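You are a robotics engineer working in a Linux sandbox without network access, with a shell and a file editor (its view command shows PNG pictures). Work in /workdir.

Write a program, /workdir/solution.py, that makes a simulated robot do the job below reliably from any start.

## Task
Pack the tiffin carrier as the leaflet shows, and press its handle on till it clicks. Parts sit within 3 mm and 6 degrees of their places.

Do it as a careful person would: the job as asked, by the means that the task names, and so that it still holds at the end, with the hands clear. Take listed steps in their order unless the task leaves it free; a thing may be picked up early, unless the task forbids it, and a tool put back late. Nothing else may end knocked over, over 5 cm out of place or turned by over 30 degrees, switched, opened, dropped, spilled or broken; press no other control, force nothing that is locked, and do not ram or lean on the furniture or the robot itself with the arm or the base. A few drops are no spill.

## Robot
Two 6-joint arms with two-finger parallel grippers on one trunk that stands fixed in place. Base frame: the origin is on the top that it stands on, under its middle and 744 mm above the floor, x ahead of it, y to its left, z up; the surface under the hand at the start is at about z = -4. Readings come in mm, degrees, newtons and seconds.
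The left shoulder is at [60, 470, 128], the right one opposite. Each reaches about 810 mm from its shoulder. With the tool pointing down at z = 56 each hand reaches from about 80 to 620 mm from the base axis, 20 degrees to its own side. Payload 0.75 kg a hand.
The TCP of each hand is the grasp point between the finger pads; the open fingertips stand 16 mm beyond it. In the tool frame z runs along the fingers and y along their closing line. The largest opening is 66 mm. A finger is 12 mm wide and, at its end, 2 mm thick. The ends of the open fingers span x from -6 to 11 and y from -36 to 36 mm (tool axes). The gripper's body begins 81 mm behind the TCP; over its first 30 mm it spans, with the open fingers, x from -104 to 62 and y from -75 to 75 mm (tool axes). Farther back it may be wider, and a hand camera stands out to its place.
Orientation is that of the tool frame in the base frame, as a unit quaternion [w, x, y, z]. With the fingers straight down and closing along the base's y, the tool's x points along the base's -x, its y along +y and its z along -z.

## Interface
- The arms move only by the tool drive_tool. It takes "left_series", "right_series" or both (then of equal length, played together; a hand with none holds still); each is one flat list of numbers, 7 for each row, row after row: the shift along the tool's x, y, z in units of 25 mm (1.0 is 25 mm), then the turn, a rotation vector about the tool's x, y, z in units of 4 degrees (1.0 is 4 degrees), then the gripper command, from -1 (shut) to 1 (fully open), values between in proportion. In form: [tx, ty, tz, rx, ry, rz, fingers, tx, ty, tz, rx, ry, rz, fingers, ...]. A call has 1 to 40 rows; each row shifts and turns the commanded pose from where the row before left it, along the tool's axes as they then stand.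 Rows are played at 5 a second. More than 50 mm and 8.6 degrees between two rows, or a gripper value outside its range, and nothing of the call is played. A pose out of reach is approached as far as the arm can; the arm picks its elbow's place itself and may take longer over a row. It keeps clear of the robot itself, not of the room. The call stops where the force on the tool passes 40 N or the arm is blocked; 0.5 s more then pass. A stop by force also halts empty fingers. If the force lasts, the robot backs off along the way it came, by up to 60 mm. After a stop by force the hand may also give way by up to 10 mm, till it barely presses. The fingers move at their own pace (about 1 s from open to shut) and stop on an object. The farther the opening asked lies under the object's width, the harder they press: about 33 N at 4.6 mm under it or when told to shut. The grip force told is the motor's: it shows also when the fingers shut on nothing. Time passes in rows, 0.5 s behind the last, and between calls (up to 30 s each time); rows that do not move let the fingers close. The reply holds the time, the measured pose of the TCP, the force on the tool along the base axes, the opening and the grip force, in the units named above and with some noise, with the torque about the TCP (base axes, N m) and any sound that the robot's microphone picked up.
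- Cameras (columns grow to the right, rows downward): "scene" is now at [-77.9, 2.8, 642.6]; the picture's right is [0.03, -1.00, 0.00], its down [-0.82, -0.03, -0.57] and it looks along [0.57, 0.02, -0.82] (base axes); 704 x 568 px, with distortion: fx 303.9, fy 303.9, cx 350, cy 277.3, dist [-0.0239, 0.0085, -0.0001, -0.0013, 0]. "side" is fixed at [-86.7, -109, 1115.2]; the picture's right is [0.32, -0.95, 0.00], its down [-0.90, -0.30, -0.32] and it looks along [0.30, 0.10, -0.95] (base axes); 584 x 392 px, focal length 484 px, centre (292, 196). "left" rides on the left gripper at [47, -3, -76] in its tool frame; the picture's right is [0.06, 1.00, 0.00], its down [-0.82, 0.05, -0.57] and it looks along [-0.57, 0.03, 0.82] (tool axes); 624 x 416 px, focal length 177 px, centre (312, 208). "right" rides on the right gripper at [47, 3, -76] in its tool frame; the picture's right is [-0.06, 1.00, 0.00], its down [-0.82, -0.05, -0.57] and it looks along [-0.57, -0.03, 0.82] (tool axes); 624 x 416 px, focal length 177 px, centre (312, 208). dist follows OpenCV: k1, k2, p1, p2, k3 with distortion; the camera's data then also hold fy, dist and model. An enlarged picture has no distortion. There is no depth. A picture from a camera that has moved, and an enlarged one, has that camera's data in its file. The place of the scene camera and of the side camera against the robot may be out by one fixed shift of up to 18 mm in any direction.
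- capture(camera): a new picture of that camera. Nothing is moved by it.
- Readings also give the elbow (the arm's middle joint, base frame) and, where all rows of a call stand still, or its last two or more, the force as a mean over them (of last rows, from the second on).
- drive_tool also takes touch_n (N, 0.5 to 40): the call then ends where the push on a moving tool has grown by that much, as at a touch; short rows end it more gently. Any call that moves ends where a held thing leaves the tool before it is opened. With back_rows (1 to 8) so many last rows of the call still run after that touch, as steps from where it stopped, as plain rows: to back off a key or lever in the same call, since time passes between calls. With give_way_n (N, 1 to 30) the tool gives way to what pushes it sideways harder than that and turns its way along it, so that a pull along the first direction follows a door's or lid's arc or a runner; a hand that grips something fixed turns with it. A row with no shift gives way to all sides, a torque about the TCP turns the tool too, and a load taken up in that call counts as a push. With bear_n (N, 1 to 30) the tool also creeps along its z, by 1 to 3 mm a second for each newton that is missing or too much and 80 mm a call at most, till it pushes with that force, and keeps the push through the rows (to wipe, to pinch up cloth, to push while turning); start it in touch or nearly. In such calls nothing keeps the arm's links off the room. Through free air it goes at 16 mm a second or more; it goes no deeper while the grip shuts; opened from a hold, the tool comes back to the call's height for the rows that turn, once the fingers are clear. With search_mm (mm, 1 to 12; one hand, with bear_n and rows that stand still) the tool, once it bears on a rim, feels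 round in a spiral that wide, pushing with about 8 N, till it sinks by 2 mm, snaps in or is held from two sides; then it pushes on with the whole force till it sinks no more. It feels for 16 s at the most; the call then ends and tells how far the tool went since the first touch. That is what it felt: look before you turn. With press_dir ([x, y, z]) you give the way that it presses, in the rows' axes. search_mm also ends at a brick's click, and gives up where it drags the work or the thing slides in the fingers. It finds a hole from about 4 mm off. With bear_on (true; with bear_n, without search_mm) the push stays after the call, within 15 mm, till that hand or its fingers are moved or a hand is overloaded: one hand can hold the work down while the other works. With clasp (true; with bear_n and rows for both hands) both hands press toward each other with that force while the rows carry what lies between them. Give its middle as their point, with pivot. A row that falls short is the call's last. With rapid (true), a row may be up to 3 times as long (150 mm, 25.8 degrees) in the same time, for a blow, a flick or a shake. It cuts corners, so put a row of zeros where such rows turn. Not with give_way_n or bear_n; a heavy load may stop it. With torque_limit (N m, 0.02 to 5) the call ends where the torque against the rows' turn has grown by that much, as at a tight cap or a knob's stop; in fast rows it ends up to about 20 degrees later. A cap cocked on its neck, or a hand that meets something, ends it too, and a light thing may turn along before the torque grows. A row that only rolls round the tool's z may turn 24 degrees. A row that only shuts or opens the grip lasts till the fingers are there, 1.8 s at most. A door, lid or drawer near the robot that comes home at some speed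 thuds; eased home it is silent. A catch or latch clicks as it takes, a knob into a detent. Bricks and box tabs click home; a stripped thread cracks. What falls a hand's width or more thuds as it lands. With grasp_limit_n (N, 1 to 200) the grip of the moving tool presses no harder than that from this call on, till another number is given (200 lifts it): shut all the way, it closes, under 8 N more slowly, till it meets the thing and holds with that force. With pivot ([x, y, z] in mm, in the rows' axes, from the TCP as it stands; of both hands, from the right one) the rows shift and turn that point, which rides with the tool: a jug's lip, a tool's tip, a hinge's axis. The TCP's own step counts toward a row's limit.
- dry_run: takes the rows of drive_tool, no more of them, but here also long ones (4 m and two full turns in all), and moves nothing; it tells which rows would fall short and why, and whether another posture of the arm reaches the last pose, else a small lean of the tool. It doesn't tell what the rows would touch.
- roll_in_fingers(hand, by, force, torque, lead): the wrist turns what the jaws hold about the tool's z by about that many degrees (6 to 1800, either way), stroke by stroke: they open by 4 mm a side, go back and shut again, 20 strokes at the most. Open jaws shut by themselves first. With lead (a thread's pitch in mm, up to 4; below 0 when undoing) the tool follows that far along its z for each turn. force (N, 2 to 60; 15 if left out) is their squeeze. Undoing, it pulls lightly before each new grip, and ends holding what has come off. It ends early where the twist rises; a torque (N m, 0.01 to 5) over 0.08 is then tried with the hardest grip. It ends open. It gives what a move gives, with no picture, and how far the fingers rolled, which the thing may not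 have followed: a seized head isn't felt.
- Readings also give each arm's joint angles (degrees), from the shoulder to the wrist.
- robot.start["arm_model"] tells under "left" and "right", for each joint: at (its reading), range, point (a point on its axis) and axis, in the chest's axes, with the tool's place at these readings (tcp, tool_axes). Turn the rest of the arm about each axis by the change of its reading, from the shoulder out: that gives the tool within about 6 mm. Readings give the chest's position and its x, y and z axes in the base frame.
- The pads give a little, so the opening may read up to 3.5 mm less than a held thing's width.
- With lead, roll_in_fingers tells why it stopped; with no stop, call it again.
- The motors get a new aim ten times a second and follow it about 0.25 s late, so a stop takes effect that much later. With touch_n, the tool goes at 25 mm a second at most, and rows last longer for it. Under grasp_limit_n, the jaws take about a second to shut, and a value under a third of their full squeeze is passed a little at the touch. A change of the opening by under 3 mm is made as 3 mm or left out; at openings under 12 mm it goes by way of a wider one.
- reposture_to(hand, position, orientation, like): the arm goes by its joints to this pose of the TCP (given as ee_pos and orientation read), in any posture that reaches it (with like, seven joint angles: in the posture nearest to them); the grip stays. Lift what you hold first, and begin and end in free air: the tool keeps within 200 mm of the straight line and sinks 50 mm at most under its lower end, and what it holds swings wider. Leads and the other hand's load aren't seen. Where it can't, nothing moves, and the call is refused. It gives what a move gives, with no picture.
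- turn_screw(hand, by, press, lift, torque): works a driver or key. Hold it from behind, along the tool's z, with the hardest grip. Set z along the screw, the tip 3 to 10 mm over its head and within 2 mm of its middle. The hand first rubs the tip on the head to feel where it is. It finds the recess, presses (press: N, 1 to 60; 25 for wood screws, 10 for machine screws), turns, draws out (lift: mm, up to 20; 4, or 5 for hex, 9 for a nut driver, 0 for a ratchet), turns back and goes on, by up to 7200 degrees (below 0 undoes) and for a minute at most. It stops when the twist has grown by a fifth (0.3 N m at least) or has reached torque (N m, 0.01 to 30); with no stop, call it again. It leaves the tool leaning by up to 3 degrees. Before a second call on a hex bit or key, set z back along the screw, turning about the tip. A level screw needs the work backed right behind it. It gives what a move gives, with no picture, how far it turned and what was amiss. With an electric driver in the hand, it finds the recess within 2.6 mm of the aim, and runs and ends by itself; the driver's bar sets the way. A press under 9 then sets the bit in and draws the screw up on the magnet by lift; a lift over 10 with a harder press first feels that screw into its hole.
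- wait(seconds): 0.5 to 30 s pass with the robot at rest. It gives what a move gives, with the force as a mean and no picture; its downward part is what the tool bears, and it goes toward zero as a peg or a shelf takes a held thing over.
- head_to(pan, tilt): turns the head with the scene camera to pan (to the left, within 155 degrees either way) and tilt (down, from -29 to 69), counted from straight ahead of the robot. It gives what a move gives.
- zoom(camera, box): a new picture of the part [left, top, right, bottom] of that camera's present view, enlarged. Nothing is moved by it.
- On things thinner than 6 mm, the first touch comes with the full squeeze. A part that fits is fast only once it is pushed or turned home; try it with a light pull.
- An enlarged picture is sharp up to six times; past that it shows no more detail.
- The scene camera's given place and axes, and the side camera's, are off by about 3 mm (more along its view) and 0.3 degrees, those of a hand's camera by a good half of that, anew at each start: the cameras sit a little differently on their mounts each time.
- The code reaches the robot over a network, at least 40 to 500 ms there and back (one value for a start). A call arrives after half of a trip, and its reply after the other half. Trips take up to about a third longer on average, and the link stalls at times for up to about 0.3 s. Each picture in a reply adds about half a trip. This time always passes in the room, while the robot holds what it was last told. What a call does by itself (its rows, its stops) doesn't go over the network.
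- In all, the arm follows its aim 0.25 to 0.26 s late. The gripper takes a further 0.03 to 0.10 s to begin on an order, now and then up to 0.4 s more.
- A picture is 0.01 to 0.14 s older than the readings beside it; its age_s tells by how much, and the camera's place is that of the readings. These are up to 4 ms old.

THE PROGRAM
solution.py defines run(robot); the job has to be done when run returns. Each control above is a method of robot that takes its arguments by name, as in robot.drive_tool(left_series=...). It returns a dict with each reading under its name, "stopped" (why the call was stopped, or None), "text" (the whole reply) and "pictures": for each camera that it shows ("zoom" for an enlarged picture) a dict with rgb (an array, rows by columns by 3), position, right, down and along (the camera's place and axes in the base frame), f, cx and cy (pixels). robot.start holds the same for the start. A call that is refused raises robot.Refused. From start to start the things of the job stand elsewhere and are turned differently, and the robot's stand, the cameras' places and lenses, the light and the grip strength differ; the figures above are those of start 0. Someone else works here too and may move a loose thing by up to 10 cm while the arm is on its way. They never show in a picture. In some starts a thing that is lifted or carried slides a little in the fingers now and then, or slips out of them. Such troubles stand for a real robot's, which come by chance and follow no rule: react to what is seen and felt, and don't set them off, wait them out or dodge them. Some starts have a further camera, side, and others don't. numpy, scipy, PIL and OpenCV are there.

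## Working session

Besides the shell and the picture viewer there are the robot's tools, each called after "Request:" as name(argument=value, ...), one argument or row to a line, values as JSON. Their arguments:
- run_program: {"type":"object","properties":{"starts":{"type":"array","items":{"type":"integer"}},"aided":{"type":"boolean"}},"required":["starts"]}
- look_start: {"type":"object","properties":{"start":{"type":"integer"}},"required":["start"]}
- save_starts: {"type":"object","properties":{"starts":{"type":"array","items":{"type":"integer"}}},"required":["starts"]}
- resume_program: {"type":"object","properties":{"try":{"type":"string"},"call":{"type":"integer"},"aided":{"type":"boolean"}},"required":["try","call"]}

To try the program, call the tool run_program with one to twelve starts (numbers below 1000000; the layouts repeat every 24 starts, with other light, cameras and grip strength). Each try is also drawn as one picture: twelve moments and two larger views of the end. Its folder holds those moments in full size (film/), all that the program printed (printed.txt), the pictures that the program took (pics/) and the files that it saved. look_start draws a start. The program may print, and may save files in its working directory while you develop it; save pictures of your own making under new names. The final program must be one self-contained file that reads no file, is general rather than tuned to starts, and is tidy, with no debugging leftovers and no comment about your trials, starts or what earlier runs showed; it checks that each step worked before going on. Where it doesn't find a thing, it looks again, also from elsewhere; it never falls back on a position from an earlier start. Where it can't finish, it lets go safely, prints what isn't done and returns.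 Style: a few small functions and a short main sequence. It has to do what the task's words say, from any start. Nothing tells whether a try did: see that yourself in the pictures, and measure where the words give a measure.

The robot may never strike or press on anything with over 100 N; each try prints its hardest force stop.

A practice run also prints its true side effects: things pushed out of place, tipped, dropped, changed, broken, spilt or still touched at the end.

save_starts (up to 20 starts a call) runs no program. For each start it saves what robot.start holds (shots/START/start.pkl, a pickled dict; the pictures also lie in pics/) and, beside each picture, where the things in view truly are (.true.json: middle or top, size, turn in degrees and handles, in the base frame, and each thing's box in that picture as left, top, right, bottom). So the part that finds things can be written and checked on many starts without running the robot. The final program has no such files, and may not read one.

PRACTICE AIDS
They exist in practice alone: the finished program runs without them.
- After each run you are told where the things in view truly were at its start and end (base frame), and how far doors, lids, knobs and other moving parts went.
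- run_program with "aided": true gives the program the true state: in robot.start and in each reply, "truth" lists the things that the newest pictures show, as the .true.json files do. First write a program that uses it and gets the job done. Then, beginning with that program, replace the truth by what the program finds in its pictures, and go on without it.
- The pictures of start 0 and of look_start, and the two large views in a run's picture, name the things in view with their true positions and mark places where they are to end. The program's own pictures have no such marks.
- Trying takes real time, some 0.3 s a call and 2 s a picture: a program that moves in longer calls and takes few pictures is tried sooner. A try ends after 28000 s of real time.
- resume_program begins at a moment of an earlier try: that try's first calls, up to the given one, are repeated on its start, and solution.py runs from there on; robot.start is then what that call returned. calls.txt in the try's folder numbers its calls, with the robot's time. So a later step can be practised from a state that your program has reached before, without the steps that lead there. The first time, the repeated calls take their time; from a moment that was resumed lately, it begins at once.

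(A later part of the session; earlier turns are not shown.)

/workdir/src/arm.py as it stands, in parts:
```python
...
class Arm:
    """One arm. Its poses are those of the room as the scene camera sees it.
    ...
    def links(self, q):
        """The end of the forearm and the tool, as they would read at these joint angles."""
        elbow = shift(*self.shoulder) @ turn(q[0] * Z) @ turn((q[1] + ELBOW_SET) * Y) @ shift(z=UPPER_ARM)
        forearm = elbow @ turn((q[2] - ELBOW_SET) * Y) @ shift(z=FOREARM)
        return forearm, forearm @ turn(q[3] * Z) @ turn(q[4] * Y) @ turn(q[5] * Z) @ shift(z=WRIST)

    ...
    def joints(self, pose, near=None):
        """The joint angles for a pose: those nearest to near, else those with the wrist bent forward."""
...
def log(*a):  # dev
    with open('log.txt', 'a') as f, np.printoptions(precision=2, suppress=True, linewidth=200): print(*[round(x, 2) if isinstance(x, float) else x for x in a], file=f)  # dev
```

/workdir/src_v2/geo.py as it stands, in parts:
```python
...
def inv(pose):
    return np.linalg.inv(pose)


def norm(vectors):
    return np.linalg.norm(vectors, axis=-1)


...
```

```bash
cd /workdir && cat src/vis.py src/devlog.py build.py M.sh L.sh
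```

```text
from geo import *


# ---------------------------------------------------------------- shapes: their edges and what they hide

def circle(radius, z, count):
    """Points round the z axis, and the tangents there."""
    angle = (np.arange(count) + 0.5) * 2 * np.pi / count
    out = np.stack([np.cos(angle), np.sin(angle), 0 * angle], 1)
    return radius * out + z * Z, np.cross(Z, out)


def segment(a, b, count):
    part = (np.arange(count)[:, None] + 0.7) / (count + 0.4)
    return a + part * (b - a), np.tile(unit(b - a), (count, 1))


def edge(points, tangents, aside=0.0, shade=0.0):
    """Rows of point, tangent, mm to one side in the picture, and the side that is lighter (0: either)."""
    return np.c_[points, tangents, np.full(len(points), aside), np.full(len(points), shade)]


class Hull:
    """A convex solid with these corners, and edge points pitch apart. It hides all within halo of it."""

    mute = False

    def __init__(self, corners, pitch=3.0, halo=-0.1):
        hull, found = ConvexHull(np.array(corners, float)), []
        self.planes, self.pose, self.halo = np.unique(hull.equations.round(6), axis=0), np.eye(4), halo
        for i, neighbours in enumerate(hull.neighbors):
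            for j in neighbours[neighbours > i]:
                if hull.equations[i, :3] @ hull.equations[j, :3] < 0.85:
                    a, b = hull.points[np.intersect1d(hull.simplices[i], hull.simplices[j])]
                    found.append(edge(*segment(a, b, round(norm(b - a) / pitch))))
        self.creases = np.vstack(found)
        self.points = np.vstack([hull.points, self.creases[::3, :3]])

    def edges(self, eye):
        return self.creases

    def span(self, points, rays):
        """From where to where each ray runs inside the shape."""
        rate = self.planes[:, :3] @ rays.T
        meets = -(self.planes[:, :3] @ points.T + self.planes[:, 3:] - self.halo) / rate
        return np.where(rate < 0, meets, -np.inf).max(0), np.where(rate > 0, meets, np.inf).min(0)

    def distance(self, points):
        return (self.planes[:, :3] @ points.T + self.planes[:, 3:]).max(0)


def block(x, y, z, *more):
    return Hull(list(product(x, y, z)), *more)


class Drum:
    """A cylinder about z; rims tells which of its two ends show as edges."""

    mute = False

    def __init__(self, radius, z, pose=np.eye(4), rims=(0, 1), count=60):
        self.radius, self.z, self.pose, self.count = radius, z, pose, count
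        self.rims = [edge(*circle(radius, z[k], count)) for k in rims]
        self.points = np.vstack([circle(radius, height, count // 2)[0] for height in np.arange(z[1], z[0], -20)])

    def edges(self, eye):
        spread = np.degrees(np.arccos(min(1, self.radius / norm(eye[:2]))))
        feet = [apply(turn((bearing(eye) + side * spread) * Z), self.radius * X) for side in SIDES]
        count = int(np.ptp(self.z) / 2.5) if np.ptp(self.z) > 12 else 0
        return np.vstack(self.rims + [edge(*segment(foot + self.z[0] * Z, foot + self.z[1] * Z, count)) for foot in feet])

    def face(self, eye):
        """Some points on the side that is turned to the eye."""
        return np.array([apply(turn((bearing(eye) + angle) * Z), [self.radius, 0, np.interp(part, (0, 1), self.z)])
                         for angle in (-30, 0, 30) for part in (0.3, 0.7)])

    def span(self, points, rays):
        flat = np.sum(rays[:, :2] ** 2, 1)
        middle = -np.sum(points[:, :2] * rays[:, :2], 1) / flat
        half = np.sqrt(np.maximum(0, middle**2 - (norm(points[:, :2]) ** 2 - (self.radius - 0.1) ** 2) / flat))
        ends = np.sort([(z - points[:, 2]) / rays[:, 2] for z in (self.z[0] + 0.1, self.z[1] - 0.1)], 0)
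        return np.maximum(middle - half, ends[0]), np.minimum(middle + half, ends[1])

    def distance(self, points):
        x, y, z = points.T
        return np.maximum(np.hypot(x, y) - self.radius, np.maximum(self.z[0] - z, z - self.z[1]))


class Bead(Drum):
    """The dark rim of a pot: a ring of this half width and half height, with its top at z = 0."""

    def __init__(self, radius, width, height):
        super().__init__(radius - width, (-2 * height, -height))
        self.middle, self.half = circle(radius, -height, 90), (width, height)

    def edges(self, eye):
        points, tangents = self.middle
        up = abs(unit(np.cross(tangents, eye - points))[:, 2])
        aside = np.linalg.norm(np.c_[np.sqrt(1 - up**2), up] * self.half, 1.5, axis=1)
        return np.vstack([edge(points, tangents, side * aside, side) for side in SIDES])


def moved(shape, pose, mute=False):
    """A copy of a shape at another pose; a mute one hides things but shows no edges."""
    shape = copy(shape)
    shape.pose, shape.mute = pose @ shape.pose, mute
    return shape


def cloud(bodies):
    """Points all over the bodies; a body is a pair of shapes and pose."""
    return np.vstack([apply(pose @ shape.pose, shape.points) for shapes, pose in bodies for shape in shapes])


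def hidden(points, eye, bodies):
    """Which of the points the bodies hide from the eye."""
    covered = np.zeros(len(points), bool)
    for shapes, pose in bodies:
        for shape in shapes:
            back = inv(pose @ shape.pose)
            local = apply(back, points)
            enter, leave = shape.span(local, apply(back, eye) - local + 1e-9)
            covered |= (np.maximum(enter, 0) < leave) & (leave < 1)
    return covered


def edges_seen(shapes, pose, eye, others=()):
    """The edges of a body that show from the eye, in the body's axes."""
    rows = []
    for shape in shapes:
        if not shape.mute:
            found = shape.edges(apply(inv(pose @ shape.pose), eye))
            rows.append(np.c_[apply(shape.pose, found[:, :3]), found[:, 3:6] @ shape.pose[:3, :3].T, found[:, 6:]])
    rows = np.vstack(rows)
    return rows[~hidden(apply(pose, rows[:, :3]), eye, [(shapes, pose), *others])]


# ---------------------------------------------------------------- pictures, and fitting shapes to them

def camera_pose(picture):
    pose = shift(*picture["position"])
    pose[:3, :3] = Rotation.from_matrix(np.column_stack([picture[k] for k in ("right", "down", "along")])).as_matrix()
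    return pose


class View:
    """A picture with its camera; mend carries the camera's reported place to its true one."""
    count = -1  # dev

    def __init__(self, picture, mend=np.eye(4)):
        self.pose, self.f = mend @ camera_pose(picture), picture["f"]
        self.eye, self.centre = self.pose[:3, 3], np.array([picture["cx"], picture["cy"]]) - 0.5
        self.rgb = cv2.GaussianBlur(np.asarray(picture["rgb"], np.float32), (0, 0), 0.7)
        self.size = np.array(self.rgb.shape[1::-1])
        self.index = View.count  # dev

    def resized(self, factor):
        small = copy(self)
        small.rgb = cv2.resize(self.rgb, None, fx=factor, fy=factor, interpolation=cv2.INTER_AREA)
        small.f, small.centre, small.size = self.f * factor, (self.centre + 0.5) * factor - 0.5, np.array(small.rgb.shape[1::-1])
        return small

    def scale(self, points):
        """Pixels to a millimetre at these points."""
        return self.f / np.maximum(1, (points - self.eye) @ self.pose[:3, 2])

    def pixels(self, points):
        return self.centre + (points - self.eye) @ self.pose[:3, :2] * self.scale(points)[..., None]

    def shows(self, points, margin=3):
        pixels = self.pixels(points)
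        return np.all((pixels > margin) & (pixels < self.size - 1 - margin), -1)

    def sample(self, pixels, image):
        return cv2.remap(image, np.float32(pixels), None, cv2.INTER_LINEAR, borderMode=cv2.BORDER_REPLICATE)


class Outline:
    """The edges of a body that one view should show, and the picture's edges within reach (mm) of each."""

    def __init__(self, view, shapes, pose, others, reach):
        rows = edges_seen(shapes, pose, view.eye, others)
        rows = rows[view.shows(apply(pose, rows[:, :3]))]
        points = apply(pose, rows[:, :3])
        self.view, self.local, self.scale, self.origin = view, rows[:, :3], view.scale(points), view.pixels(points)
        along = (view.pixels(points + 0.1 * rows[:, 3:6] @ pose[:3, :3].T) - self.origin) / 0.1
        self.normal, self.aside = unit(along)[:, ::-1] * [1, -1], rows[:, 6] * self.scale
        self.length = np.minimum(1, norm(along) / self.scale)
        if len(rows):
            self.scan(unit(along), rows[:, 7], int(reach * np.median(self.scale)) + 4)

    def scan(self, along, shade, reach):
        steps = np.arange(-reach - 2, reach + 3)
        across = self.origin[:, None] + (self.aside[:, None] + steps)[..., None] * self.normal[:, None]
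        strips = np.array([self.view.sample(across + k * along[:, None], self.view.rgb) for k in (-3, -1.5, 0, 1.5, 3)])
        profile = strips.mean(0)
        slope = (profile[:, 2:] - profile[:, :-2]) / 2
        size = norm(slope) * (shade[:, None] * slope.sum(2) >= 0)
        before, here, after = size[:, :-2], size[:, 1:-1], size[:, 2:]
        clean = np.maximum(0, here - norm(strips[4] - strips[0])[:, 2:-2] / 4)
        faint = 2 + 0.015 * norm(profile[:, 2:-2])
        self.weight = (here > before) * (here >= after) * clean**2 / (clean**2 + faint**2)
        self.offset = steps[2:-2] + np.clip((after - before) / (4 * here - 2 * before - 2 * after + 1e-6), -1, 1)

    def moved(self, pose):
        return np.sum((self.view.pixels(apply(pose, self.local)) - self.origin) * self.normal, 1)

    def pull(self, pose, blur):
        """For each edge point, the pixels to the picture's edge nearby, and how surely there is one."""
        gap = self.offset - self.moved(pose)[:, None]
        weight = self.weight * np.exp(-0.5 * (gap / np.maximum(0.9, blur * self.scale)[:, None]) ** 2)
        total = weight.sum(1)
        return (weight * gap).sum(1) / (total + 1e-9), np.minimum(1, total)


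def outlines(views, shapes, pose, others, reach):
    return [o for o in (Outline(view, shapes, pose, others, reach) for view in views) if len(o.local)]


class Fit:
    """A body's pose, fitted to the views from a guess that is good to about slack (three mm, three degrees).

    Edges are looked for within about reach (mm); support is the share of them that the pictures show.
    """

    def __init__(self, shapes, guess, views, slack, others=(), reach=4.0):
        twist, stiffness = np.zeros(6), np.diag(1 / np.square(slack, dtype=float))
        for blur in np.geomspace(reach / 2, 0.25, max(2, round(2 * np.log(2 * reach)))):
            self.outlines = outlines(views, shapes, guess @ nudge(twist), others, 3 * blur)
            probes = [guess @ nudge(twist + step) for step in 0.01 * np.eye(6)]
            slopes = [np.stack([o.moved(probe) for probe in probes], 1) / 0.01 for o in self.outlines]
            for _ in range(4):
                matrix, vector = stiffness.copy(), -stiffness @ twist
                for outline, slope in zip(self.outlines, slopes):
                    gap, outline.sure = outline.pull(guess @ nudge(twist), blur)
                    weighted = slope.T * outline.sure * outline.length / (3 + (2 * blur * outline.scale) ** 2)
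                    matrix, vector = matrix + weighted @ slope, vector + weighted @ gap
                twist += np.linalg.solve(matrix, vector)
        self.pose = guess @ nudge(twist)
        self.args = shapes, guess, views, slack, others, reach  # dev
        self.support = sum(o.sure @ o.length for o in self.outlines) / (sum(o.length.sum() for o in self.outlines) + 10)
NAMES = {'frame': 'tiffin frame', 'leaflet': 'tiffin leaflet', 'yellow pot': 'yellow tiffin pot', 'green pot': 'green tiffin pot', 'blue pot': 'blue tiffin pot', 'pink pot': 'pink tiffin pot', 'sauce cup': 'chilli sauce cup', 'lid': 'tiffin lid', 'handle': 'carrying handle'}
COUNT = [0]; SHAPES = {}
def show(tag, thing, fit, *more):
    import os
    COUNT[0] += 1
    t = TRUTH.get(NAMES[thing.name]); tr = []
    if t:
        c = apply(fit.pose, [0, 0, -28.5 if 'pot' in thing.name else t['size'][2] / 2])
        tr = ['| true', np.array(t['centre']), t['yaw'], t['tilt'], 'err', (c - t['centre']).round(1), round(wrap(bearing(fit.pose[:2, 0]) - t['yaw'], 180), 1)]
    log(f'#{COUNT[0]}', tag, thing.name, 'sup', float(fit.support), [(len(o.sure), round(float(o.sure.mean()), 2)) for o in fit.outlines], *more, *tr)
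    import pickle
    ser = lambda shapes: [(type(s).__name__, s.__dict__) for s in shapes]
    sh, guess, views, slack, others, reach = fit.args
    def key(shapes):
        k = tuple(id(s) for s in shapes)
        if k not in SHAPES: SHAPES[k] = len(SHAPES), shapes; pickle.dump(('shapes', SHAPES[k][0], ser(shapes)), f)
        return SHAPES[k][0]
    with open('fits.pkl', 'ab') as f:
        pickle.dump(('fit', dict(n=COUNT[0], tag=tag.strip(), name=thing.name, shapes=key(sh), guess=guess, pose=fit.pose, slack=slack, reach=reach, support=fit.support, truth=t,
            others=[(key(s), p) for s, p in others], views=[{k: v for k, v in w.__dict__.items() if k != 'rgb'} for w in views])), f)
    ims = []
    for o in fit.outlines:
        v = o.view; px = v.pixels(apply(fit.pose, o.local)) + o.aside[:, None] * o.normal
        im = np.ascontiguousarray(np.clip(v.rgb, 0, 255).astype(np.uint8))
        for p, s in zip(px, o.sure):
            cv2.circle(im, (int(p[0] * 16), int(p[1] * 16)), 16, (0, 255, 0) if s > 0.4 else (255, 0, 0), -1, cv2.LINE_AA, 4)
        if v.pose[2, 1] > 0: im = im[::-1, ::-1]
        ims.append(cv2.resize(im, (im.shape[1] * 480 // im.shape[0], 480), interpolation=cv2.INTER_AREA))
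    if ims:
        im = np.ascontiguousarray(np.hstack(ims)[..., ::-1])
        cv2.putText(im, f'{COUNT[0]} {tag} {thing.name} {fit.support:.2f}', (5, 24), 0, 0.8, (255, 0, 255), 2)
        cv2.imwrite(f'ov_{COUNT[0]:03d}.jpg', im)


class Counting:
    def __init__(self, robot): self.r, self.n = robot, 0
    def __getstate__(self): return {'n': self.n}
    def __setstate__(self, s): self.__dict__.update(s)
    def __getattr__(self, k):
        if k.startswith('__') or k == 'r': raise AttributeError(k)
        v = getattr(self.r, k)
        if k in ('start', 'Refused'): return v
        def call(**a):
            self.n += 1
            return v(**a)
        return call


def checkpoint(cell):
    import pickle
    things = [cell.frame, cell.leaflet, *cell.parts]
    state = dict(arms=[{k: getattr(a, k) for k in 'offsets shift skew sightings lead fingers'.split()} for a in cell.arms],
                 poses=[t.pose for t in things], loose=[t.name for t in cell.loose],
                 cams=[{k: v for k, v in c.whole.__dict__.items() if k != 'rgb'} for c in [cell.scene] + [a.camera for a in cell.arms]])
    pickle.dump(state, open(f'state{cell.robot.n}.pkl', 'wb')); log('CHECKPOINT', cell.robot.n)


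def restore(robot, path):
    import pickle
    S = pickle.load(open(path, 'rb')); robot = Counting(robot); note = Camera.note; Camera.note = lambda s, r: None
    cell = Cell(robot); Camera.note = note
    for a, s in zip(cell.arms, S['arms']): a.__dict__.update(s); a.read(robot.start)
    for t, p in zip([cell.frame, cell.leaflet, *cell.parts], S['poses']): t.pose = p
    for c, s in zip([cell.scene] + [a.camera for a in cell.arms], S['cams']): c.whole = View.__new__(View); c.whole.__dict__.update(s)
    for p in cell.parts:
        if p.name not in S['loose']: p.pose = p.base.pose @ shift(z=p.seat); cell.stow(p)
    return cell


def record(arm, aims, commands, before):
    import pickle
    w = lambda r: np.r_[r[arm.side + '_ft_force'], r[arm.side + '_ft_torque']]
    with open('drives.pkl', 'ab') as f:
        pickle.dump(dict(side=arm.side, aims=aims - arm.offsets, commands=np.array(commands) - arm.offsets, end=arm.angles - arm.offsets, w0=w(before), w1=w(arm.reply), load=arm.load and arm.load.name, strain=arm.strain, n=COUNT[0]), f)
import re,sys
final='--final' in sys.argv
out=''
for m in 'geo vis parts det arm plan job'.split():
    s=open(f'/workdir/src/{m}.py').read()
    s=re.sub(r'^from (geo|vis|parts|det|arm|plan) import \*\n','',s,flags=re.M)
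    if final: s=re.sub(r'^.*# dev\n','',s,flags=re.M)
    out+=s.strip('\n')+'\n\n\n'
if not final:
    out+=open('/workdir/src/devlog.py').read()
    for a in sys.argv[1:]: out+='\n\n'+open(a).read()
open('/workdir/solution.py','w').write(re.sub(r'\n{4,}','\n\n\n',out).rstrip('\n')+'\n')
#!/bin/bash
# M.sh RUN from to : very compact
/workdir/L.sh "$@" | grep -v "^ *mend\|^ *hold\|^ *wide" | sed 's/| true//; s/ \(left\|right\) / /; s/\([0-9]\.[0-9]\)[0-9]\([] ,]\)/\1\2/g' | sed 's/^\( move [^]]*\] [^]]*\]\) [^]]*\]/\1/' | cut -c1-170
#!/bin/bash
# L.sh RUN [from-pattern]: compact log
f=$(ls -d /workdir/runs/$1*|head -1)/log.txt
sed -n "/${2:-.}/,/${3:-NEVER}/p" $f | sed 's/  */ /g; s/\[ /[/g; s/ \]/]/g; s/\. / /g; s/\.\]/]/g' | cut -c1-220
```

```bash
cd /workdir && ls runs | tail -8; grep -n "TROUBLE\|=====" runs/018_start41/log.txt | cut -c1-150; for s in 34 41 42 24; do echo == $s; ./M.sh 018_start$s "===== press" | grep "push\|TEXT"; done
```

```text
017_start36
017_start37
017_start41
017_start42
018_start24
018_start34
018_start41
018_start42
26:===== yellow pot right 0.53 lean 36.0 [-40.34  35.49  -1.  ] up False
126:===== green pot left 0.69 lean 48.0 [-38.75  36.91  -1.  ] up True
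151:TROUBLE the green pot has turned too far in the fingers
163:===== green pot left 0.65 lean 48.0 [-38.75  36.91  -1.  ] up True
270:===== blue pot right 0.43 lean 36.0 [ 42.4  -32.66  -1.  ] up True
346:===== sauce cup left 0.43 lean 0.0 [ 0.26  0.97 38.  ] up True
402:===== pink pot left 0.95 lean 54.0 [ 42.4  -32.66  -1.  ] up True
469:===== lid right 0.27 lean 40.0 [ 2.68 -1.55 38.24] up True
475:TROUBLE the lid is not where it was
481:===== lid right 0.27 lean 40.0 [ 1.99 -2.37 38.24] up True
534:===== handle left 0.36 lean 46.92 [ 0.71  0.55 50.05] up True
598:===== press right 45.0
== 34
 push [1.8 -0.1 1.6] [-0.2 -0.0 0.2] [-0.1 -0.1 0.4 -0.0 -0.0 0.2] [9.8, -9.7, 7.1] 7.6
 push [-0.6 0.9 4.9] [-0.7 -0.5 -0.0] [-0.2 0.4 0.1 0.3 0.4 -0.1] [8.4, -7.5, 9.6] 7.8
 push [-0.7 0.8 5.6] [-0.7 -0.5 -0.0] [-0.2 1.0 0.0 0.6 0.7 -0.4] [-1.0, 1.2, 8.9] 7.8
 push [-0.8 0.7 5.8] [-0.5 -0.4 0.1] [-0.2 1.5 0.1 0.5 0.9 -0.2] [-6.6, 6.4, 5.3] 7.8
 push [-0.9 0.4 5.8] [-0.4 -0.2 -0.0] [-0.2 1.9 0.5 0.6 0.6 -0.1] [-3.5, 4.6, 10.8] 7.8
 push [-0.7 -0.3 6.1] [-0.5 -0.4 -0.2] [-0.2 2.2 1.0 0.9 0.4 -0.3] [-1.8, 2.9, 19.5] 7.8
 TEXT heard: snap
 push [0.1 -0.3 5.0] [-0.8 -0.0 0.3] [-0.3 2.4 1.3 1.2 0.6 -0.0] [-0.7, 3.3, 26.6] 8.1
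== 41
 push [0.5 0.3 0.4] [0.3 0.2 0.1] [0.1 -0.1 0.1 -0.5 -0.1 0.1] [13.1, 10.2, 7.6] 5.9
 push [0.7 0.2 -1.0] [-0.0 -0.1 0.0] [0.1 -0.2 0.1 -0.4 0.0 0.4] [12.7, 9.8, 7.8] 5.9
 push [-0.7 -0.8 5.2] [0.3 -0.4 -0.2] [0.1 0.2 0.2 -0.3 0.1 0.0] [13.0, 9.4, 9.1] 6.2
 push [-0.7 -0.5 5.8] [0.9 -0.3 -0] [0.3 0.8 0.0 -1 0.4 0.4] [4.1, 2.6, 10.8] 6.2
 push [-0.9 -0.6 5.6] [0.5 -0.4 -0.0] [0.3 1.3 0.1 -1.2 0.5 0.5] [-8.0, -7.3, 2.8] 6.5
 push [-0.9 -0.6 5.9] [0.5 -0.3 0] [0.3 1.8 0.4 -1.3 0.4 0.4] [1.7, -1.0, 16.1] 6.5
 push [-1.1 -0.1 5.4] [0.7 -0.2 0.1] [0.4 2.1 0.5 -1.8 0.4 0.6] [-2.2, -4.2, 15.1] 6.5
 TEXT heard: snap
 push [-0.0 -0.1 5.3] [0.4 -0.2 -0.3] [0.4 2.5 0.9 -1.8 0.5 0.1] [-0.3, -6.3, 21.4] 6.5
== 42
 push [0.8 1.2 -0.5] [-0.1 0.0 -0.0] [-0.0 -0.4 0.6 0.1 -0.2 -0.2] [16.2, 10.0, 7.5] 5.9
 push [-1.4 0.4 2.3] [0.2 -0.1 0.1] [-0.1 -0.2 0.6 0.0 -0.2 -0.3] [14.3, 9.2, 7.5] 6.2
 push [-1.8 0.3 5.5] [0.7 -0.3 0.0] [-0.2 0.3 0.5 -0.3 0.0 -0.1] [13.1, 8.9, 10.8] 6.2
 push [-1.6 0.1 5.7] [1.0 -0.4 0.0] [-0.1 1.0 0.1 -1.0 0.5 0.2] [0.1, 1.9, 8.9] 6.2
 push [-1.4 -0.2 5.7] [0.6 -0.4 0.1] [-0.1 1.4 0.3 -1.3 0.5 0.3] [-10.1, -6.2, 4.7] 6.6
 push [-1.2 -0.3 5.8] [0.4 -0.2 -0.1] [-0.1 1.9 0.5 -1.5 0.4 0.0] [-1.2, 0.2, 13.6] 6.6
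 push [-1.0 -0.2 5.8] [0.5 -0.4 -0.0] [-0.1 2.3 0.8 -1.6 0.5 -0.0] [2.7, 2.4, 21.5] 6.6
 TEXT heard: snap
 push [-1.4 0.3 5.0] [0.5 -0.5 0.0] [-0.2 2.7 0.9 -1.8 0.6 0.0] [-7.6, -5.1, 15.3] 6.6
== 24
 push [-0.9 1.1 4.0] [-0.3 0.0 -0.0] [-0.1 0.3 0.1 0.2 -0.2 -0.0] [8.2, -10.7, 8.5] 7.9
 push [1.6 0.1 4.9] [-0.7 -0.7 0.4] [-0.1 0.7 0.0 0.1 0.6 -0.0] [6.0, -4.1, 13.9] 8.2
 push [1.1 0.4 5.8] [-0.7 -0.3 0.1] [-0.3 1.0 0.3 0.4 0.7 -0.1] [4.5, -3.4, 11.5] 8.6
 push [0.4 1.4 5.1] [-0.3 -0.3 0.0] [-0.4 1.4 0.6 0.4 0.5 -0.2] [0.6, 3.4, 8.7] 8.9
 TEXT heard: snap
 push [1.9 1.0 5.3] [-0.5 -0.5 0.3] [-0.6 1.6 1.0 0.3 0.7 -0.2] [6.9, -3.5, 19.0] 8.9
```

```bash
cd /workdir && sed -n '126,165p' runs/018_start41/log.txt | sed 's/  */ /g; s/\[ /[/g; s/ \]/]/g; s/\. / /g; s/\.\]/]/g' | grep -v "mend" | cut -c1-190; echo; sed -n '469,476p' runs/018_start41/log.txt | sed 's/  */ /g' | cut -c1-200
```

```text
===== green pot left 0.69 lean 48.0 [-38.75 36.91 -1] up True
travel right [326.23 -214.25 376.45] risk 0.12 [-2.58 -15.72 91.84 1.62 103.46 -2.3] [32.48 -14.65 83.22 21.05 80.37 -34.17]
#42 sight frame sup 0.69 [(642, 0.69)] [3.33 -1.36 6.74] [0.57 -0.59 -0.16] | true [393 -61 124] -86.0 0 err [-11.2 9.4 -10.5] 0.3
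travel left [345.81 179.68 104.96] risk 0.26 [-1.56 -14.68 92.76 -1.15 102.26 -1.61] [-43.98 -4.45 134.06 -61.62 5.95 66.52]
#43 sight green pot sup 0.77 [(306, 0.78)] [1.13 4.23 0.17] [-1.1 0.37 -0.33] | true [423 162 32] -99.0 0 err [-3.7 3.3 -1.7] -1.4
 move left [-0.6 0.94 -0.04] [0.54 -0.14 0.21] [-0.27 -0.2 0.05 1.12 -0.8 -1.12] [-5.1, 5.8, 2.6]
#44 sight green pot sup 0.72 [(271, 0.73)] [0.3 0.55 -0.01] [0.12 -0.09 0.07] | true [423 162 32] -99.0 0 err [-2.4 9.3 -1.5] -0.2
 move left [1.59 -0.42 -1.27] [-0.14 0.2 0.1] [0.21 0.4 -0.28 0.99 0.23 -1.08] [-5.7, 5.0, 3.2]
 move left [0.61 -0.42 -2.16] [0.11 0.15 -0.21] [0.13 0.43 -0.19 1.39 0.22 -1.17] [4.0, -4.7, -3.9]
 hold 5.6 31.5 213.7
 move left [-2.3 -0.02 -7.31] [0.55 0.81 -0.41] [-0.03 0.64 0.29 -1.67 0.2 1.75] [-0.3, -1.4, -9.3]
 move left [-0.57 0.57 -0.84] [0.37 0.22 0.16] [-0.12 -0 -0.06 2 0.34 -2.11] [0.3, -1.7, -6.7]
 hold 4.3 30.8 220.3
#45 sight frame sup 0.7 [(259, 0.75), (294, 0.69)] [-0.57 -0.22 -0.74] [0.07 -0.1 -0.05] | true [393 -61 124] -86.0 0 err [-4 9.4 -1.6] 0.1
travel left [336.96 -67.25 339.21] risk 0.1 [-45.19 0.71 120.19 -20.9 12.59 24.4] [-64.76 26.23 43.95 5.37 62.55 -6.95]
 hold 4.3 31.3 228.9
 wide 0.73 0.73 [-0.02 -0.01 -0]
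#46 track green pot sup 0.73 [(271, 0.72)] | true [383 -51 315] -106.0 7 err [-3.5 7.6 -1] -0.3
#47 base frame sup 0.69 [(29, 0.74), (565, 0.7)] [-0.07 -0.06 -0] [0 -0 0.08] | true [393 -61 124] -86.0 0 err [-4.1 9.3 -2.1] 0.1
 misfit [-12.67 -11 350.82] [4.81 -4.37 -20.31]
 inhand [-38.38 35.86 -1.45] [-0.59 -0.47 -1.61] [-5.15 -3.22 -0.2]
TROUBLE the green pot has turned too far in the fingers
 hold 4.3 31.1 233.5
 move left [0.8 -1.34 -6.41] [-0 0.47 0.3] [0.04 0.11 0.99 -0.11 -0.89 -0.43] [8.1, -18.0, 6.6]
 move left [0.09 1.55 3.21] [0.23 0.07 -0.14] [0.13 0.08 -0.89 -0.2 1.04 0.32] [-1.1, 0.4, -9.5]
 hold 4.3 31.0 236.6
travel left [379.34 139.46 142.45] risk 0.08 [-63.43 19.67 53.63 -0.06 59.22 1.31] [-45.12 1.76 115.14 -11.61 22.11 15.58]
 move left [-0.3 -1.54 1.19] [0.06 -0.27 -0.38] [-0.17 -0.04 -0.19 0.89 0.04 -0.59] [1.2, -0.7, 1.5]
 move left [0.83 0.71 -0.5] [-0.28 -0.2 -0.01] [0.25 0.04 0.27 -2.17 -0.44 2.33] [7.3, -6.8, -3.0]
travel left [330 470 300] risk 0.14 [-43.1 -2.4 128.35 -29.44 12.76 35.42] [-2.37 -15.49 92.94 -0.15 102.46 -2.42]
travel right [330 -470 300] risk 0.16 [32.72 -14.72 83.43 20.24 80.32 -33.9] [-0.5 -15.83 92.48 0.01 103.46 -0.4]
#48 inspect frame sup 0.66 [(684, 0.68)] 1 | true [393 -61 124] -86.0 0 err [-4 9.4 -2.1] 0.1
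#49 inspect green pot sup 0.73 [(370, 0.74)] 0.7870288 | true [428 160 32] -99.0 0 err [-1.9 9.4 -1.8] -0.8
===== green pot left 0.65 lean 48.0 [-38.75 36.91 -1] up True
travel right [326.35 -214.31 376.45] risk 0.11 [-1.07 -15.54 92.34 0.95 103.04 -1.13] [32.67 -14.76 84.21 21.23 80.15 -34.29]
#50 sight frame sup 0.68 [(643, 0.69)] [0.38 0.6 0.65] [-0.07 0.08 0.04] | true [393 -61 124] -86.0 0 err [-3.9 9 -2.4] 0.1

===== lid right 0.27 lean 40.0 [ 2.68 -1.55 38.24] up True
travel left [303.94 102.1 376.45] risk 0.1 [ -0.41 -15.08 93.67 -2.13 101.87 -0.75] [-56.07 -1.35 70.74 -3.06 73.57 4.83]
#139 sight frame sup 0.69 [(483, 0.7)] [-1.97 -0.98 0.78] [-0.02 0.01 0.08] | true [393. -61. 124.] -86.0 0 err [-1.9 10.2 -2.8] 0.1
 mend left [ 0.27 0.41 -0.24 -2.47 -0.63 1.01] [-2.58 13.25 1.38] [-0.02 0.17 0. ]
travel right [ 192.04 -236.42 91.11] risk 0.13 [ -1.9 -16.12 92.82 1.16 103.13 -1.71] [ 38.82 -1.52 126.26 30.6 76.22 -122.12]
#140 sight lid sup 0.67 [(138, 0.71)] [-54.58 -32.92 2.55] [-1.26 0.82 0.98] | true [ 204. -194. 16.] 67.0 6 err [ 3.7 6.5 -3.8] -66.9
TROUBLE the lid is not where it was
travel left [330. 470. 300.] risk 0.14 [-57.06 -0.89 70.48 -1.29 74.18 4.04] [ -2.75 -15.07 92.56 -0.01 102.35 -2.76]
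```

```bash
cd /workdir && cat > fr.py <<'E'
import sys,pickle,glob,numpy as np
sys.path.insert(0,'src')
np.set_printoptions(precision=2,suppress=True,linewidth=200)
from arm import *
def load(d):
    out=[]
    with open(d+'/drives.pkl','rb') as f:
        while True:
            try: out.append(pickle.load(f))
            except EOFError: return out
A=Arm.__new__(Arm); A.shoulder=np.zeros(3)
for d in sorted(glob.glob('runs/'+sys.argv[1]+'*')):
    D=load(d)
    for side in ('left','right'):
        rows=[]
        for r in D:
            if r['side']!=side or np.any(r['strain']): continue
            aims=r['aims']; dq=aims[-1]-aims[0]
            lag=r['commands'][-1]-r['end']
            lead=r['commands'][-1]-aims[-1]
            reach=norm(A.links(r['end'])[1][:2,3])
            rows.append((reach,*dq[1:3],*lag[1:3],*lead[1:3],r['load'] is not None, *(r['end']-aims[0])[1:3]))
        R=np.array(rows)
        s=''
        for j,nm in ((0,'sh'),(1,'el')):
            for sg in (1,-1):
                m=(np.sign(R[:,5+j])==sg)&(R[:,8+j]*sg>1)
                k=R[m,3+j]/abs(R[m,5+j])
                s+=f' {nm}{sg:+d} n={m.sum():2d} {np.median(k):5.2f}±{k.std():.2f}'
        print(d[5:],side[0],s)
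E
python3 fr.py 018
```

```text
018_start24 l  sh+1 n=32  1.08±0.77 sh-1 n=22 -1.60±1.01 el+1 n=38  1.08±1.11 el-1 n=29 -0.76±1.38
018_start24 r  sh+1 n=21  1.07±0.42 sh-1 n=19 -1.49±0.80 el+1 n=29  1.03±0.74 el-1 n=15 -1.06±1.04
018_start34 l  sh+1 n=32  0.86±0.75 sh-1 n=16 -1.29±0.92 el+1 n=30  1.07±1.02 el-1 n=23 -1.42±1.18
018_start34 r  sh+1 n=19  0.83±0.53 sh-1 n=19 -1.60±0.79 el+1 n=32  0.84±1.29 el-1 n=15 -0.80±1.79
018_start41 l  sh+1 n=37  0.87±0.94 sh-1 n=26 -1.71±0.97 el+1 n=42  0.65±1.01 el-1 n=32 -0.99±1.77
018_start41 r  sh+1 n=28  1.04±0.60 sh-1 n=15 -1.78±0.63 el+1 n=35  1.19±0.87 el-1 n=20 -0.99±1.16
018_start42 l  sh+1 n=28  1.02±0.89 sh-1 n=19 -2.27±1.13 el+1 n=35  1.11±0.86 el-1 n=18 -1.25±1.17
018_start42 r  sh+1 n=26  1.11±0.73 sh-1 n=19 -2.08±0.75 el+1 n=28  1.13±0.80 el-1 n=20 -0.87±1.23
```

```bash
cd /workdir && ls runs/018_start42 | grep -v "^ov_" | head -30; head -c 900 runs/018_start42/calls.txt
```

```text
calls.txt
drives.pkl
film
film.png
fits.pkl
log.txt
pics
printed.txt
solution.py
state0.pkl
state134.pkl
state182.pkl
state220.pkl
state23.pkl
state275.pkl
state316.pkl
state384.pkl
state80.pkl
1 1.8 s drive_tool
2 4.8 s drive_tool
3 6.6 s drive_tool
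4 9.7 s drive_tool
5 10.8 s head_to
6 10.9 s capture
7 11.1 s zoom
8 11.3 s zoom
9 11.7 s zoom
10 15.9 s zoom
11 16.3 s zoom
12 17.0 s zoom
13 17.8 s zoom
14 18.6 s zoom
15 19.0 s zoom
16 20.0 s zoom
17 27.5 s zoom
18 32.5 s drive_tool
19 32.6 s zoom
20 39.7 s drive_tool
21 44.7 s drive_tool
22 44.8 s zoom
23 52.0 s drive_tool
24 52.1 s zoom
25 52.3 s zoom
26 52.5 s zoom
27 52.8 s zoom
28 62.7 s drive_tool
29 62.8 s zoom
30 69.8 s drive_tool
31 70.0 s zoom
32 73.2 s drive_tool
33 73.3 s zoom
34 75.4 s drive_tool
35 77.3 s drive_tool
36 80.3 s drive_tool
37 81.5 s drive_tool
38 81.6 s zoom
39 81.8 s zoom
40 82.0 s zoom
41 90.3 s drive_tool
42 90.4 s zoom
43 90.5 s zoom
44 93.9 s drive_tool
45 95.0 s drive_tool
46 95.1 s zoom
47 95.3 s zoom
48 97.3 s drive_tool
49 98.3 s drive_tool
50 98.4 s zoom
51 98.6 s zoom
52 101.0 s drive_tool
```

```bash
cd /workdir && cat > fr.py <<'E'
import sys,pickle,glob,re,numpy as np
sys.path.insert(0,'src')
np.set_printoptions(precision=2,suppress=True,linewidth=200)
from arm import *
def load(d):
    out=[]
    with open(d+'/drives.pkl','rb') as f:
        while True:
            try: out.append(pickle.load(f))
            except EOFError: break
    kinds=[l.split()[0] for l in open(d+'/log.txt') if l.split()[0] in('move','push') or (l.startswith('travel') and float(re.search(r'risk (\S+)',l)[1])<1)]
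    assert len(kinds)==len(out),(len(kinds),len(out))
    A=Arm.__new__(Arm); A.shoulder=np.zeros(3); A.shift=A.skew=np.eye(4)
    T={};Q={}
    tool=lambda q:A.links(q)[1]
    for r,k in zip(out,kinds):
        s=r['side']; r['kind']=k
        if s not in T: T[s]=tool(r['aims'][0])
        r['c0']=A.joints(T[s],r['aims'][0])
        T[s]=T[s]@inv(tool(r['commands'][0]))@tool(r['commands'][-1])
        r['c1']=A.joints(T[s],r['end']); r['reach']=norm(tool(r['end'])[:2,3]); r['tool']=tool(r['end'])
        if k=='push':
            nxt=[x for x,kk in zip(out,kinds) if x['side']==s and 'kind' not in x]
            if not nxt or not np.any(nxt[0]['strain']):
                st=r['strain']+r['aims'][-1]-r['end']; lead=r['commands'][-1]-r['aims'][-1]-r['strain']
                T[s]=T[s]@inv(tool(r['end']+st+lead))@tool(r['end']+lead)
    return out
if __name__=='__main__':
    D=load('runs/'+sys.argv[1])
    for r in [r for r in D if r['side']==sys.argv[2]][int(sys.argv[3]):int(sys.argv[4])]:
        print(r['kind'][0],int(r['reach']),(r['load'] or '-')[0],'dq',(r['aims'][-1]-r['aims'][0])[[0,1,2,4]].round(1),'lag',(r['c1']-r['end'])[[0,1,2,4]],'lead',(r['commands'][-1]-r['aims'][-1])[1:3],'miss',(r['end']-r['aims'][-1])[1:3])
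E
python3 fr.py 018_start42 left 0 50 | sed 's/  */ /g; s/\[ /[/g; s/ \]/]/g'
```

```text
m 335 - dq [-0. -11.3 8. 3.2] lag [-0.08 -1.05 0.46 0.26] lead [-0.52 0.4] miss [0.53 -0.06]
t 269 - dq [50.2 -11.9 5.4 5.4] lag [-0.65 -0.98 0.15 0.3] lead [-0.42 0.4] miss [0.17 0.32]
t 467 - dq [-61.1 17.8 -28.6 -26.5] lag [0.06 0.99 -0.98 0.32] lead [0.73 -0.4] miss [-0.08 0.69]
t 278 - dq [65. -15.8 26.2 26.4] lag [-0.82 0.73 -0.89 0.27] lead [0.44 -0.4] miss [-0.09 0.57]
t 460 - dq [-61.1 13.7 -24.1 -27.1] lag [0.08 0.8 -0.68 0.16] lead [0.72 -0.4] miss [0.76 0.03]
t 283 - dq [60.5 -14.4 23.4 26.8] lag [-1.1 -0.96 0.2 0.28] lead [-0.44 0.4] miss [0.74 0.34]
t 402 - dq [-35.2 9.2 46.7 -75.3] lag [-0.34 0.73 0.37 -0.63] lead [0.62 0.4] miss [-0.16 0.12]
m 433 - dq [-4.1 8. -3.6 -1.5] lag [-0.14 0.77 -0.2 -0.04] lead [0.67 -0.4] miss [0.04 -0.2]
m 457 - dq [-2.2 5.9 -3.7 -0.1] lag [-0.29 0.68 -0.36 0.] lead [0.71 -0.4] miss [0.13 0.12]
m 457 - dq [-0.2 0. -0.1 0.1] lag [0.03 0.62 -0.5 0.03] lead [0.71 -0.4] miss [0.06 0.14]
m 456 - dq [0.3 -0. -0.1 -0.1] lag [0.06 0.4 -0.45 -0.02] lead [0.45 -0.4] miss [-0.04 -0.05]
m 454 g dq [-0. -12.1 -5.6 -2.9] lag [-0.06 -1.68 -0.78 0.31] lead [-0.71 -0.4] miss [0.9 0.35]
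m 456 g dq [0.1 -0.9 -0.4 0.] lag [-0.04 -1.72 -0.49 -0.2] lead [-0.71 -0.4] miss [0.04 -0.29]
t 621 g dq [-27.1 25.8 -76. 32.6] lag [-0.12 0.4 -1.07 0.14] lead [0.98 -0.4] miss [-0.3 0.58]
m 646 g dq [1.6 5.4 -4.4 -0.3] lag [0.13 -0.04 -0.21 -0.35] lead [1.01 -0.4] miss [0.58 -1.1]
m 645 g dq [0. -0.5 0.7 0.1] lag [0.07 -2.9 0.88 -0.78] lead [-1.01 0.4] miss [0.84 -0.29]
m 643 g dq [-0.1 -1. 0.7 -0.9] lag [-0.05 -2.76 0.49 -0.71] lead [-1.01 0.4] miss [-0.15 0.42]
m 651 g dq [-3.1 3.7 0.3 0.3] lag [-0.12 0.11 -0.33 -0.24] lead [1.02 -0.4] miss [-0.75 -0.15]
m 653 g dq [0.1 0.7 0.2 0.] lag [0.17 -0.05 0.17 -0.32] lead [1.02 0.09] miss [0.18 -0.06]
m 654 g dq [0.2 -0.3 0.5 -0.5] lag [0.16 -2.36 0.49 -0.45] lead [-1.02 0.4] miss [0.24 0.04]
m 654 g dq [-0.1 -1.1 8.7 -6.4] lag [0.02 -2.85 0.93 -0.8] lead [-1.02 0.4] miss [0.52 -0.5]
m 653 g dq [-0.1 -0.5 0.5 -0.4] lag [-0.01 -3.07 0.92 -0.99] lead [-1.02 0.4] miss [0.22 0.01]
m 654 g dq [0. -0.2 -0. -0.2] lag [-0.02 -2.88 0.38 -0.26] lead [-1.02 0.36] miss [-0.2 0.51]
m 651 g dq [-0.1 1. 9.9 -8.7] lag [-0.09 0.15 0.46 -0.45] lead [1.02 0.4] miss [-1. -0.01]
m 653 g dq [-0. 1. 0. -0.1] lag [-0.14 0.21 0.39 -0.31] lead [1.02 0.4] miss [-0.05 0.06]
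m 653 g dq [-0. 3.2 6.4 -7.3] lag [-0.13 0.2 0.2 0.04] lead [1.02 0.4] miss [0.02 0.16]
p 652 g dq [-0.1 1.2 1.4 -1.7] lag [-0.25 0.28 0.49 -0.34] lead [1.02 0.4] miss [-0.1 -0.25]
m 601 - dq [-2.8 -12.4 12.5 1.8] lag [-0.26 -2.09 0.73 -0.15] lead [-0.94 0.4] miss [0.34 -0.56]
t 277 - dq [71.6 -39.5 7.1 71.3] lag [-0.74 -1.22 -0.64 0.41] lead [-0.43 -0.4] miss [0.8 0.51]
t 457 - dq [-62.4 13.8 -24.8 -27.] lag [0.02 0.71 -0.46 0.12] lead [0.72 -0.4] miss [0.15 0.09]
t 278 - dq [61.9 -14.5 24.2 26.9] lag [-0.7 -1.17 0.37 0.21] lead [-0.43 0.4] miss [0.74 0.35]
t 419 - dq [-29.5 28.4 0.5 -29.9] lag [-0.38 0.31 0.63 -0.38] lead [0.66 0.4] miss [-0.01 0.14]
m 418 - dq [-0.8 1.9 4.3 -6.4] lag [-0.19 0.41 0.95 -0.58] lead [0.66 0.4] miss [-0.08 -0.34]
m 418 - dq [0.2 2.6 2.8 -5.2] lag [-0.08 0.31 1.15 -0.66] lead [0.66 0.4] miss [0.13 -0.23]
m 416 s dq [0. -6.1 -8.3 14.4] lag [-0.19 -1.77 -0.29 0.32] lead [-0.66 -0.4] miss [0.83 -0.01]
m 415 s dq [0.1 -0.8 0. 0.] lag [-0.09 -1.95 0.12 -0.31] lead [-0.66 -0.38] miss [0.18 -0.39]
t 245 s dq [2.4 -32.4 34.5 -2.4] lag [-0.34 -0.91 0.43 0.19] lead [-0.39 0.4] miss [-0.75 0.45]
m 258 s dq [-0.7 5.5 0.9 -5.2] lag [-0.42 0.4 0.58 -0.25] lead [0.41 0.4] miss [-0.54 -0.09]
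m 259 s dq [0. 0.5 0.1 -0.4] lag [-0.33 0.66 0.54 -0.03] lead [0.41 0.4] miss [-0.26 0.04]
m 258 s dq [0.1 0.2 -0.2 0.4] lag [-0.23 0.46 -0.15 0.26] lead [0.41 -0.15] miss [0.21 0.13]
m 261 s dq [-0.1 0.7 -0.6 0.2] lag [-0.35 0.41 -0.29 0.3] lead [0.41 -0.4] miss [0.05 -0.11]
m 261 s dq [-0.1 -0.1 0.1 0.1] lag [-0.43 0.02 0.12 0.26] lead [0.16 -0.16] miss [0.13 -0.17]
m 261 s dq [-0. -0.1 0.1 -0.] lag [-0.26 -0.64 0.7 0.22] lead [-0.32 0.3] miss [0.18 -0.13]
m 260 s dq [0.3 3.8 4.5 -7.9] lag [-0.26 0.54 0.65 0.01] lead [0.41 0.4] miss [-0.44 0.18]
p 260 s dq [0.1 3.7 2.1 -4.9] lag [-0.11 0.98 0.86 -0.57] lead [0.41 0.4] miss [-0.45 -0.17]
m 260 - dq [-0. -6.8 -8.3 15.1] lag [-0.31 -1.02 -0.37 0.33] lead [-0.41 -0.4] miss [0.89 0.07]
t 270 - dq [26.5 -2.5 -32.6 32.7] lag [-0.89 -1.3 -0.68 0.47] lead [-0.43 -0.4] miss [0.26 0.11]
t 211 - dq [26. 8.6 48.2 -17.] lag [0.29 -0.18 0.82 -0.78] lead [0.31 0.4] miss [-1. -0.5]
m 219 - dq [-5.6 4.4 4.8 -8.2] lag [0.26 0.12 0.88 -0.82] lead [0.32 0.4] miss [-0.16 -0.04]
m 224 - dq [-5.6 2.1 3.3 -5.9] lag [0.19 0.18 0.67 -0.77] lead [0.33 0.4] miss [0.05 0.23]
```

```bash
cd /workdir && cat > fr2.py <<'E'
from fr import *
for d in sorted(glob.glob('runs/'+sys.argv[1]+'*')):
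    try: D=load(d)
    except AssertionError as e: print(d,e); continue
    for side in ('left','right'):
        R=[r for r in D if r['side']==side and r['kind']!='push' and not np.any(r['strain'])]
        s=d[5:]+' '+side[0]
        for j in (0,1,2,3,4,5):
            A=[];b=[]
            for r in R:
                a=r['aims'][:,j]; k=len(a)*2//3
                last=a[-1]-a[k] if r['kind']=='travel' else r['end'][j]-a[0]
                if abs(last)<(1.5 if r['kind']=='travel' else 0.4): continue
                sg=np.sign(last); x=(r['reach']-450)/200; L=float(r['load'] is not None and 'pot' in r['load'])
                A.append([1,x,L,sg,sg*x,sg*L] if j in(1,2) else [1,x,L,sg]); b.append((r['c1']-r['end'])[j])
            A=np.array(A);b=np.array(b)
            c=least_squares(lambda c:A@c-b,np.zeros(A.shape[1]),loss='soft_l1',f_scale=0.2).x
            s+=f' | {c[3:]} {np.median(abs(A@c-b))*1.5:.2f}'
        print(s)
E
python3 fr2.py 018 | sed 's/  */ /g; s/\[ /[/g; s/ \]/]/g'
```

```text
018_start24 l | [0.03] 0.36 | [1.06 0.28 0.] 0.18 | [0.39 -0.07 0.09] 0.29 | [0.13] 0.35 | [0.37] 0.39 | [0.09] 0.27
018_start24 r | [-0.1] 0.36 | [1.1 0.46 -0.19] 0.40 | [0.63 0.05 -0.24] 0.28 | [0.2] 0.25 | [0.24] 0.28 | [0.21] 0.33
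018_start34 l | [0.07] 0.18 | [1.01 0.3 0.03] 0.23 | [0.3 -0.33 0.27] 0.27 | [0.13] 0.37 | [0.24] 0.26 | [0.11] 0.42
018_start34 r | [0.14] 0.20 | [1.07 0.28 0.04] 0.21 | [0.42 -0.19 0.15] 0.23 | [0.16] 0.38 | [0.14] 0.20 | [0.14] 0.34
018_start41 l | [-0.02] 0.29 | [1.07 0.25 -0.05] 0.25 | [0.39 -0.01 -0.01] 0.36 | [0.14] 0.44 | [0.25] 0.28 | [0.16] 0.37
018_start41 r | [-0.24] 0.25 | [1.11 0.4 -0.11] 0.21 | [0.56 -0.08 -0.] 0.29 | [0.16] 0.26 | [0.29] 0.24 | [0.17] 0.18
018_start42 l | [-0.18] 0.26 | [1.16 0.43 -0.2] 0.26 | [0.61 -0.05 -0.18] 0.32 | [-0.] 0.35 | [0.28] 0.37 | [0.03] 0.30
018_start42 r | [-0.05] 0.27 | [1.16 0.32 0.01] 0.20 | [0.36 -0.19 0.06] 0.14 | [0.12] 0.18 | [0.18] 0.18 | [0.24] 0.18
```

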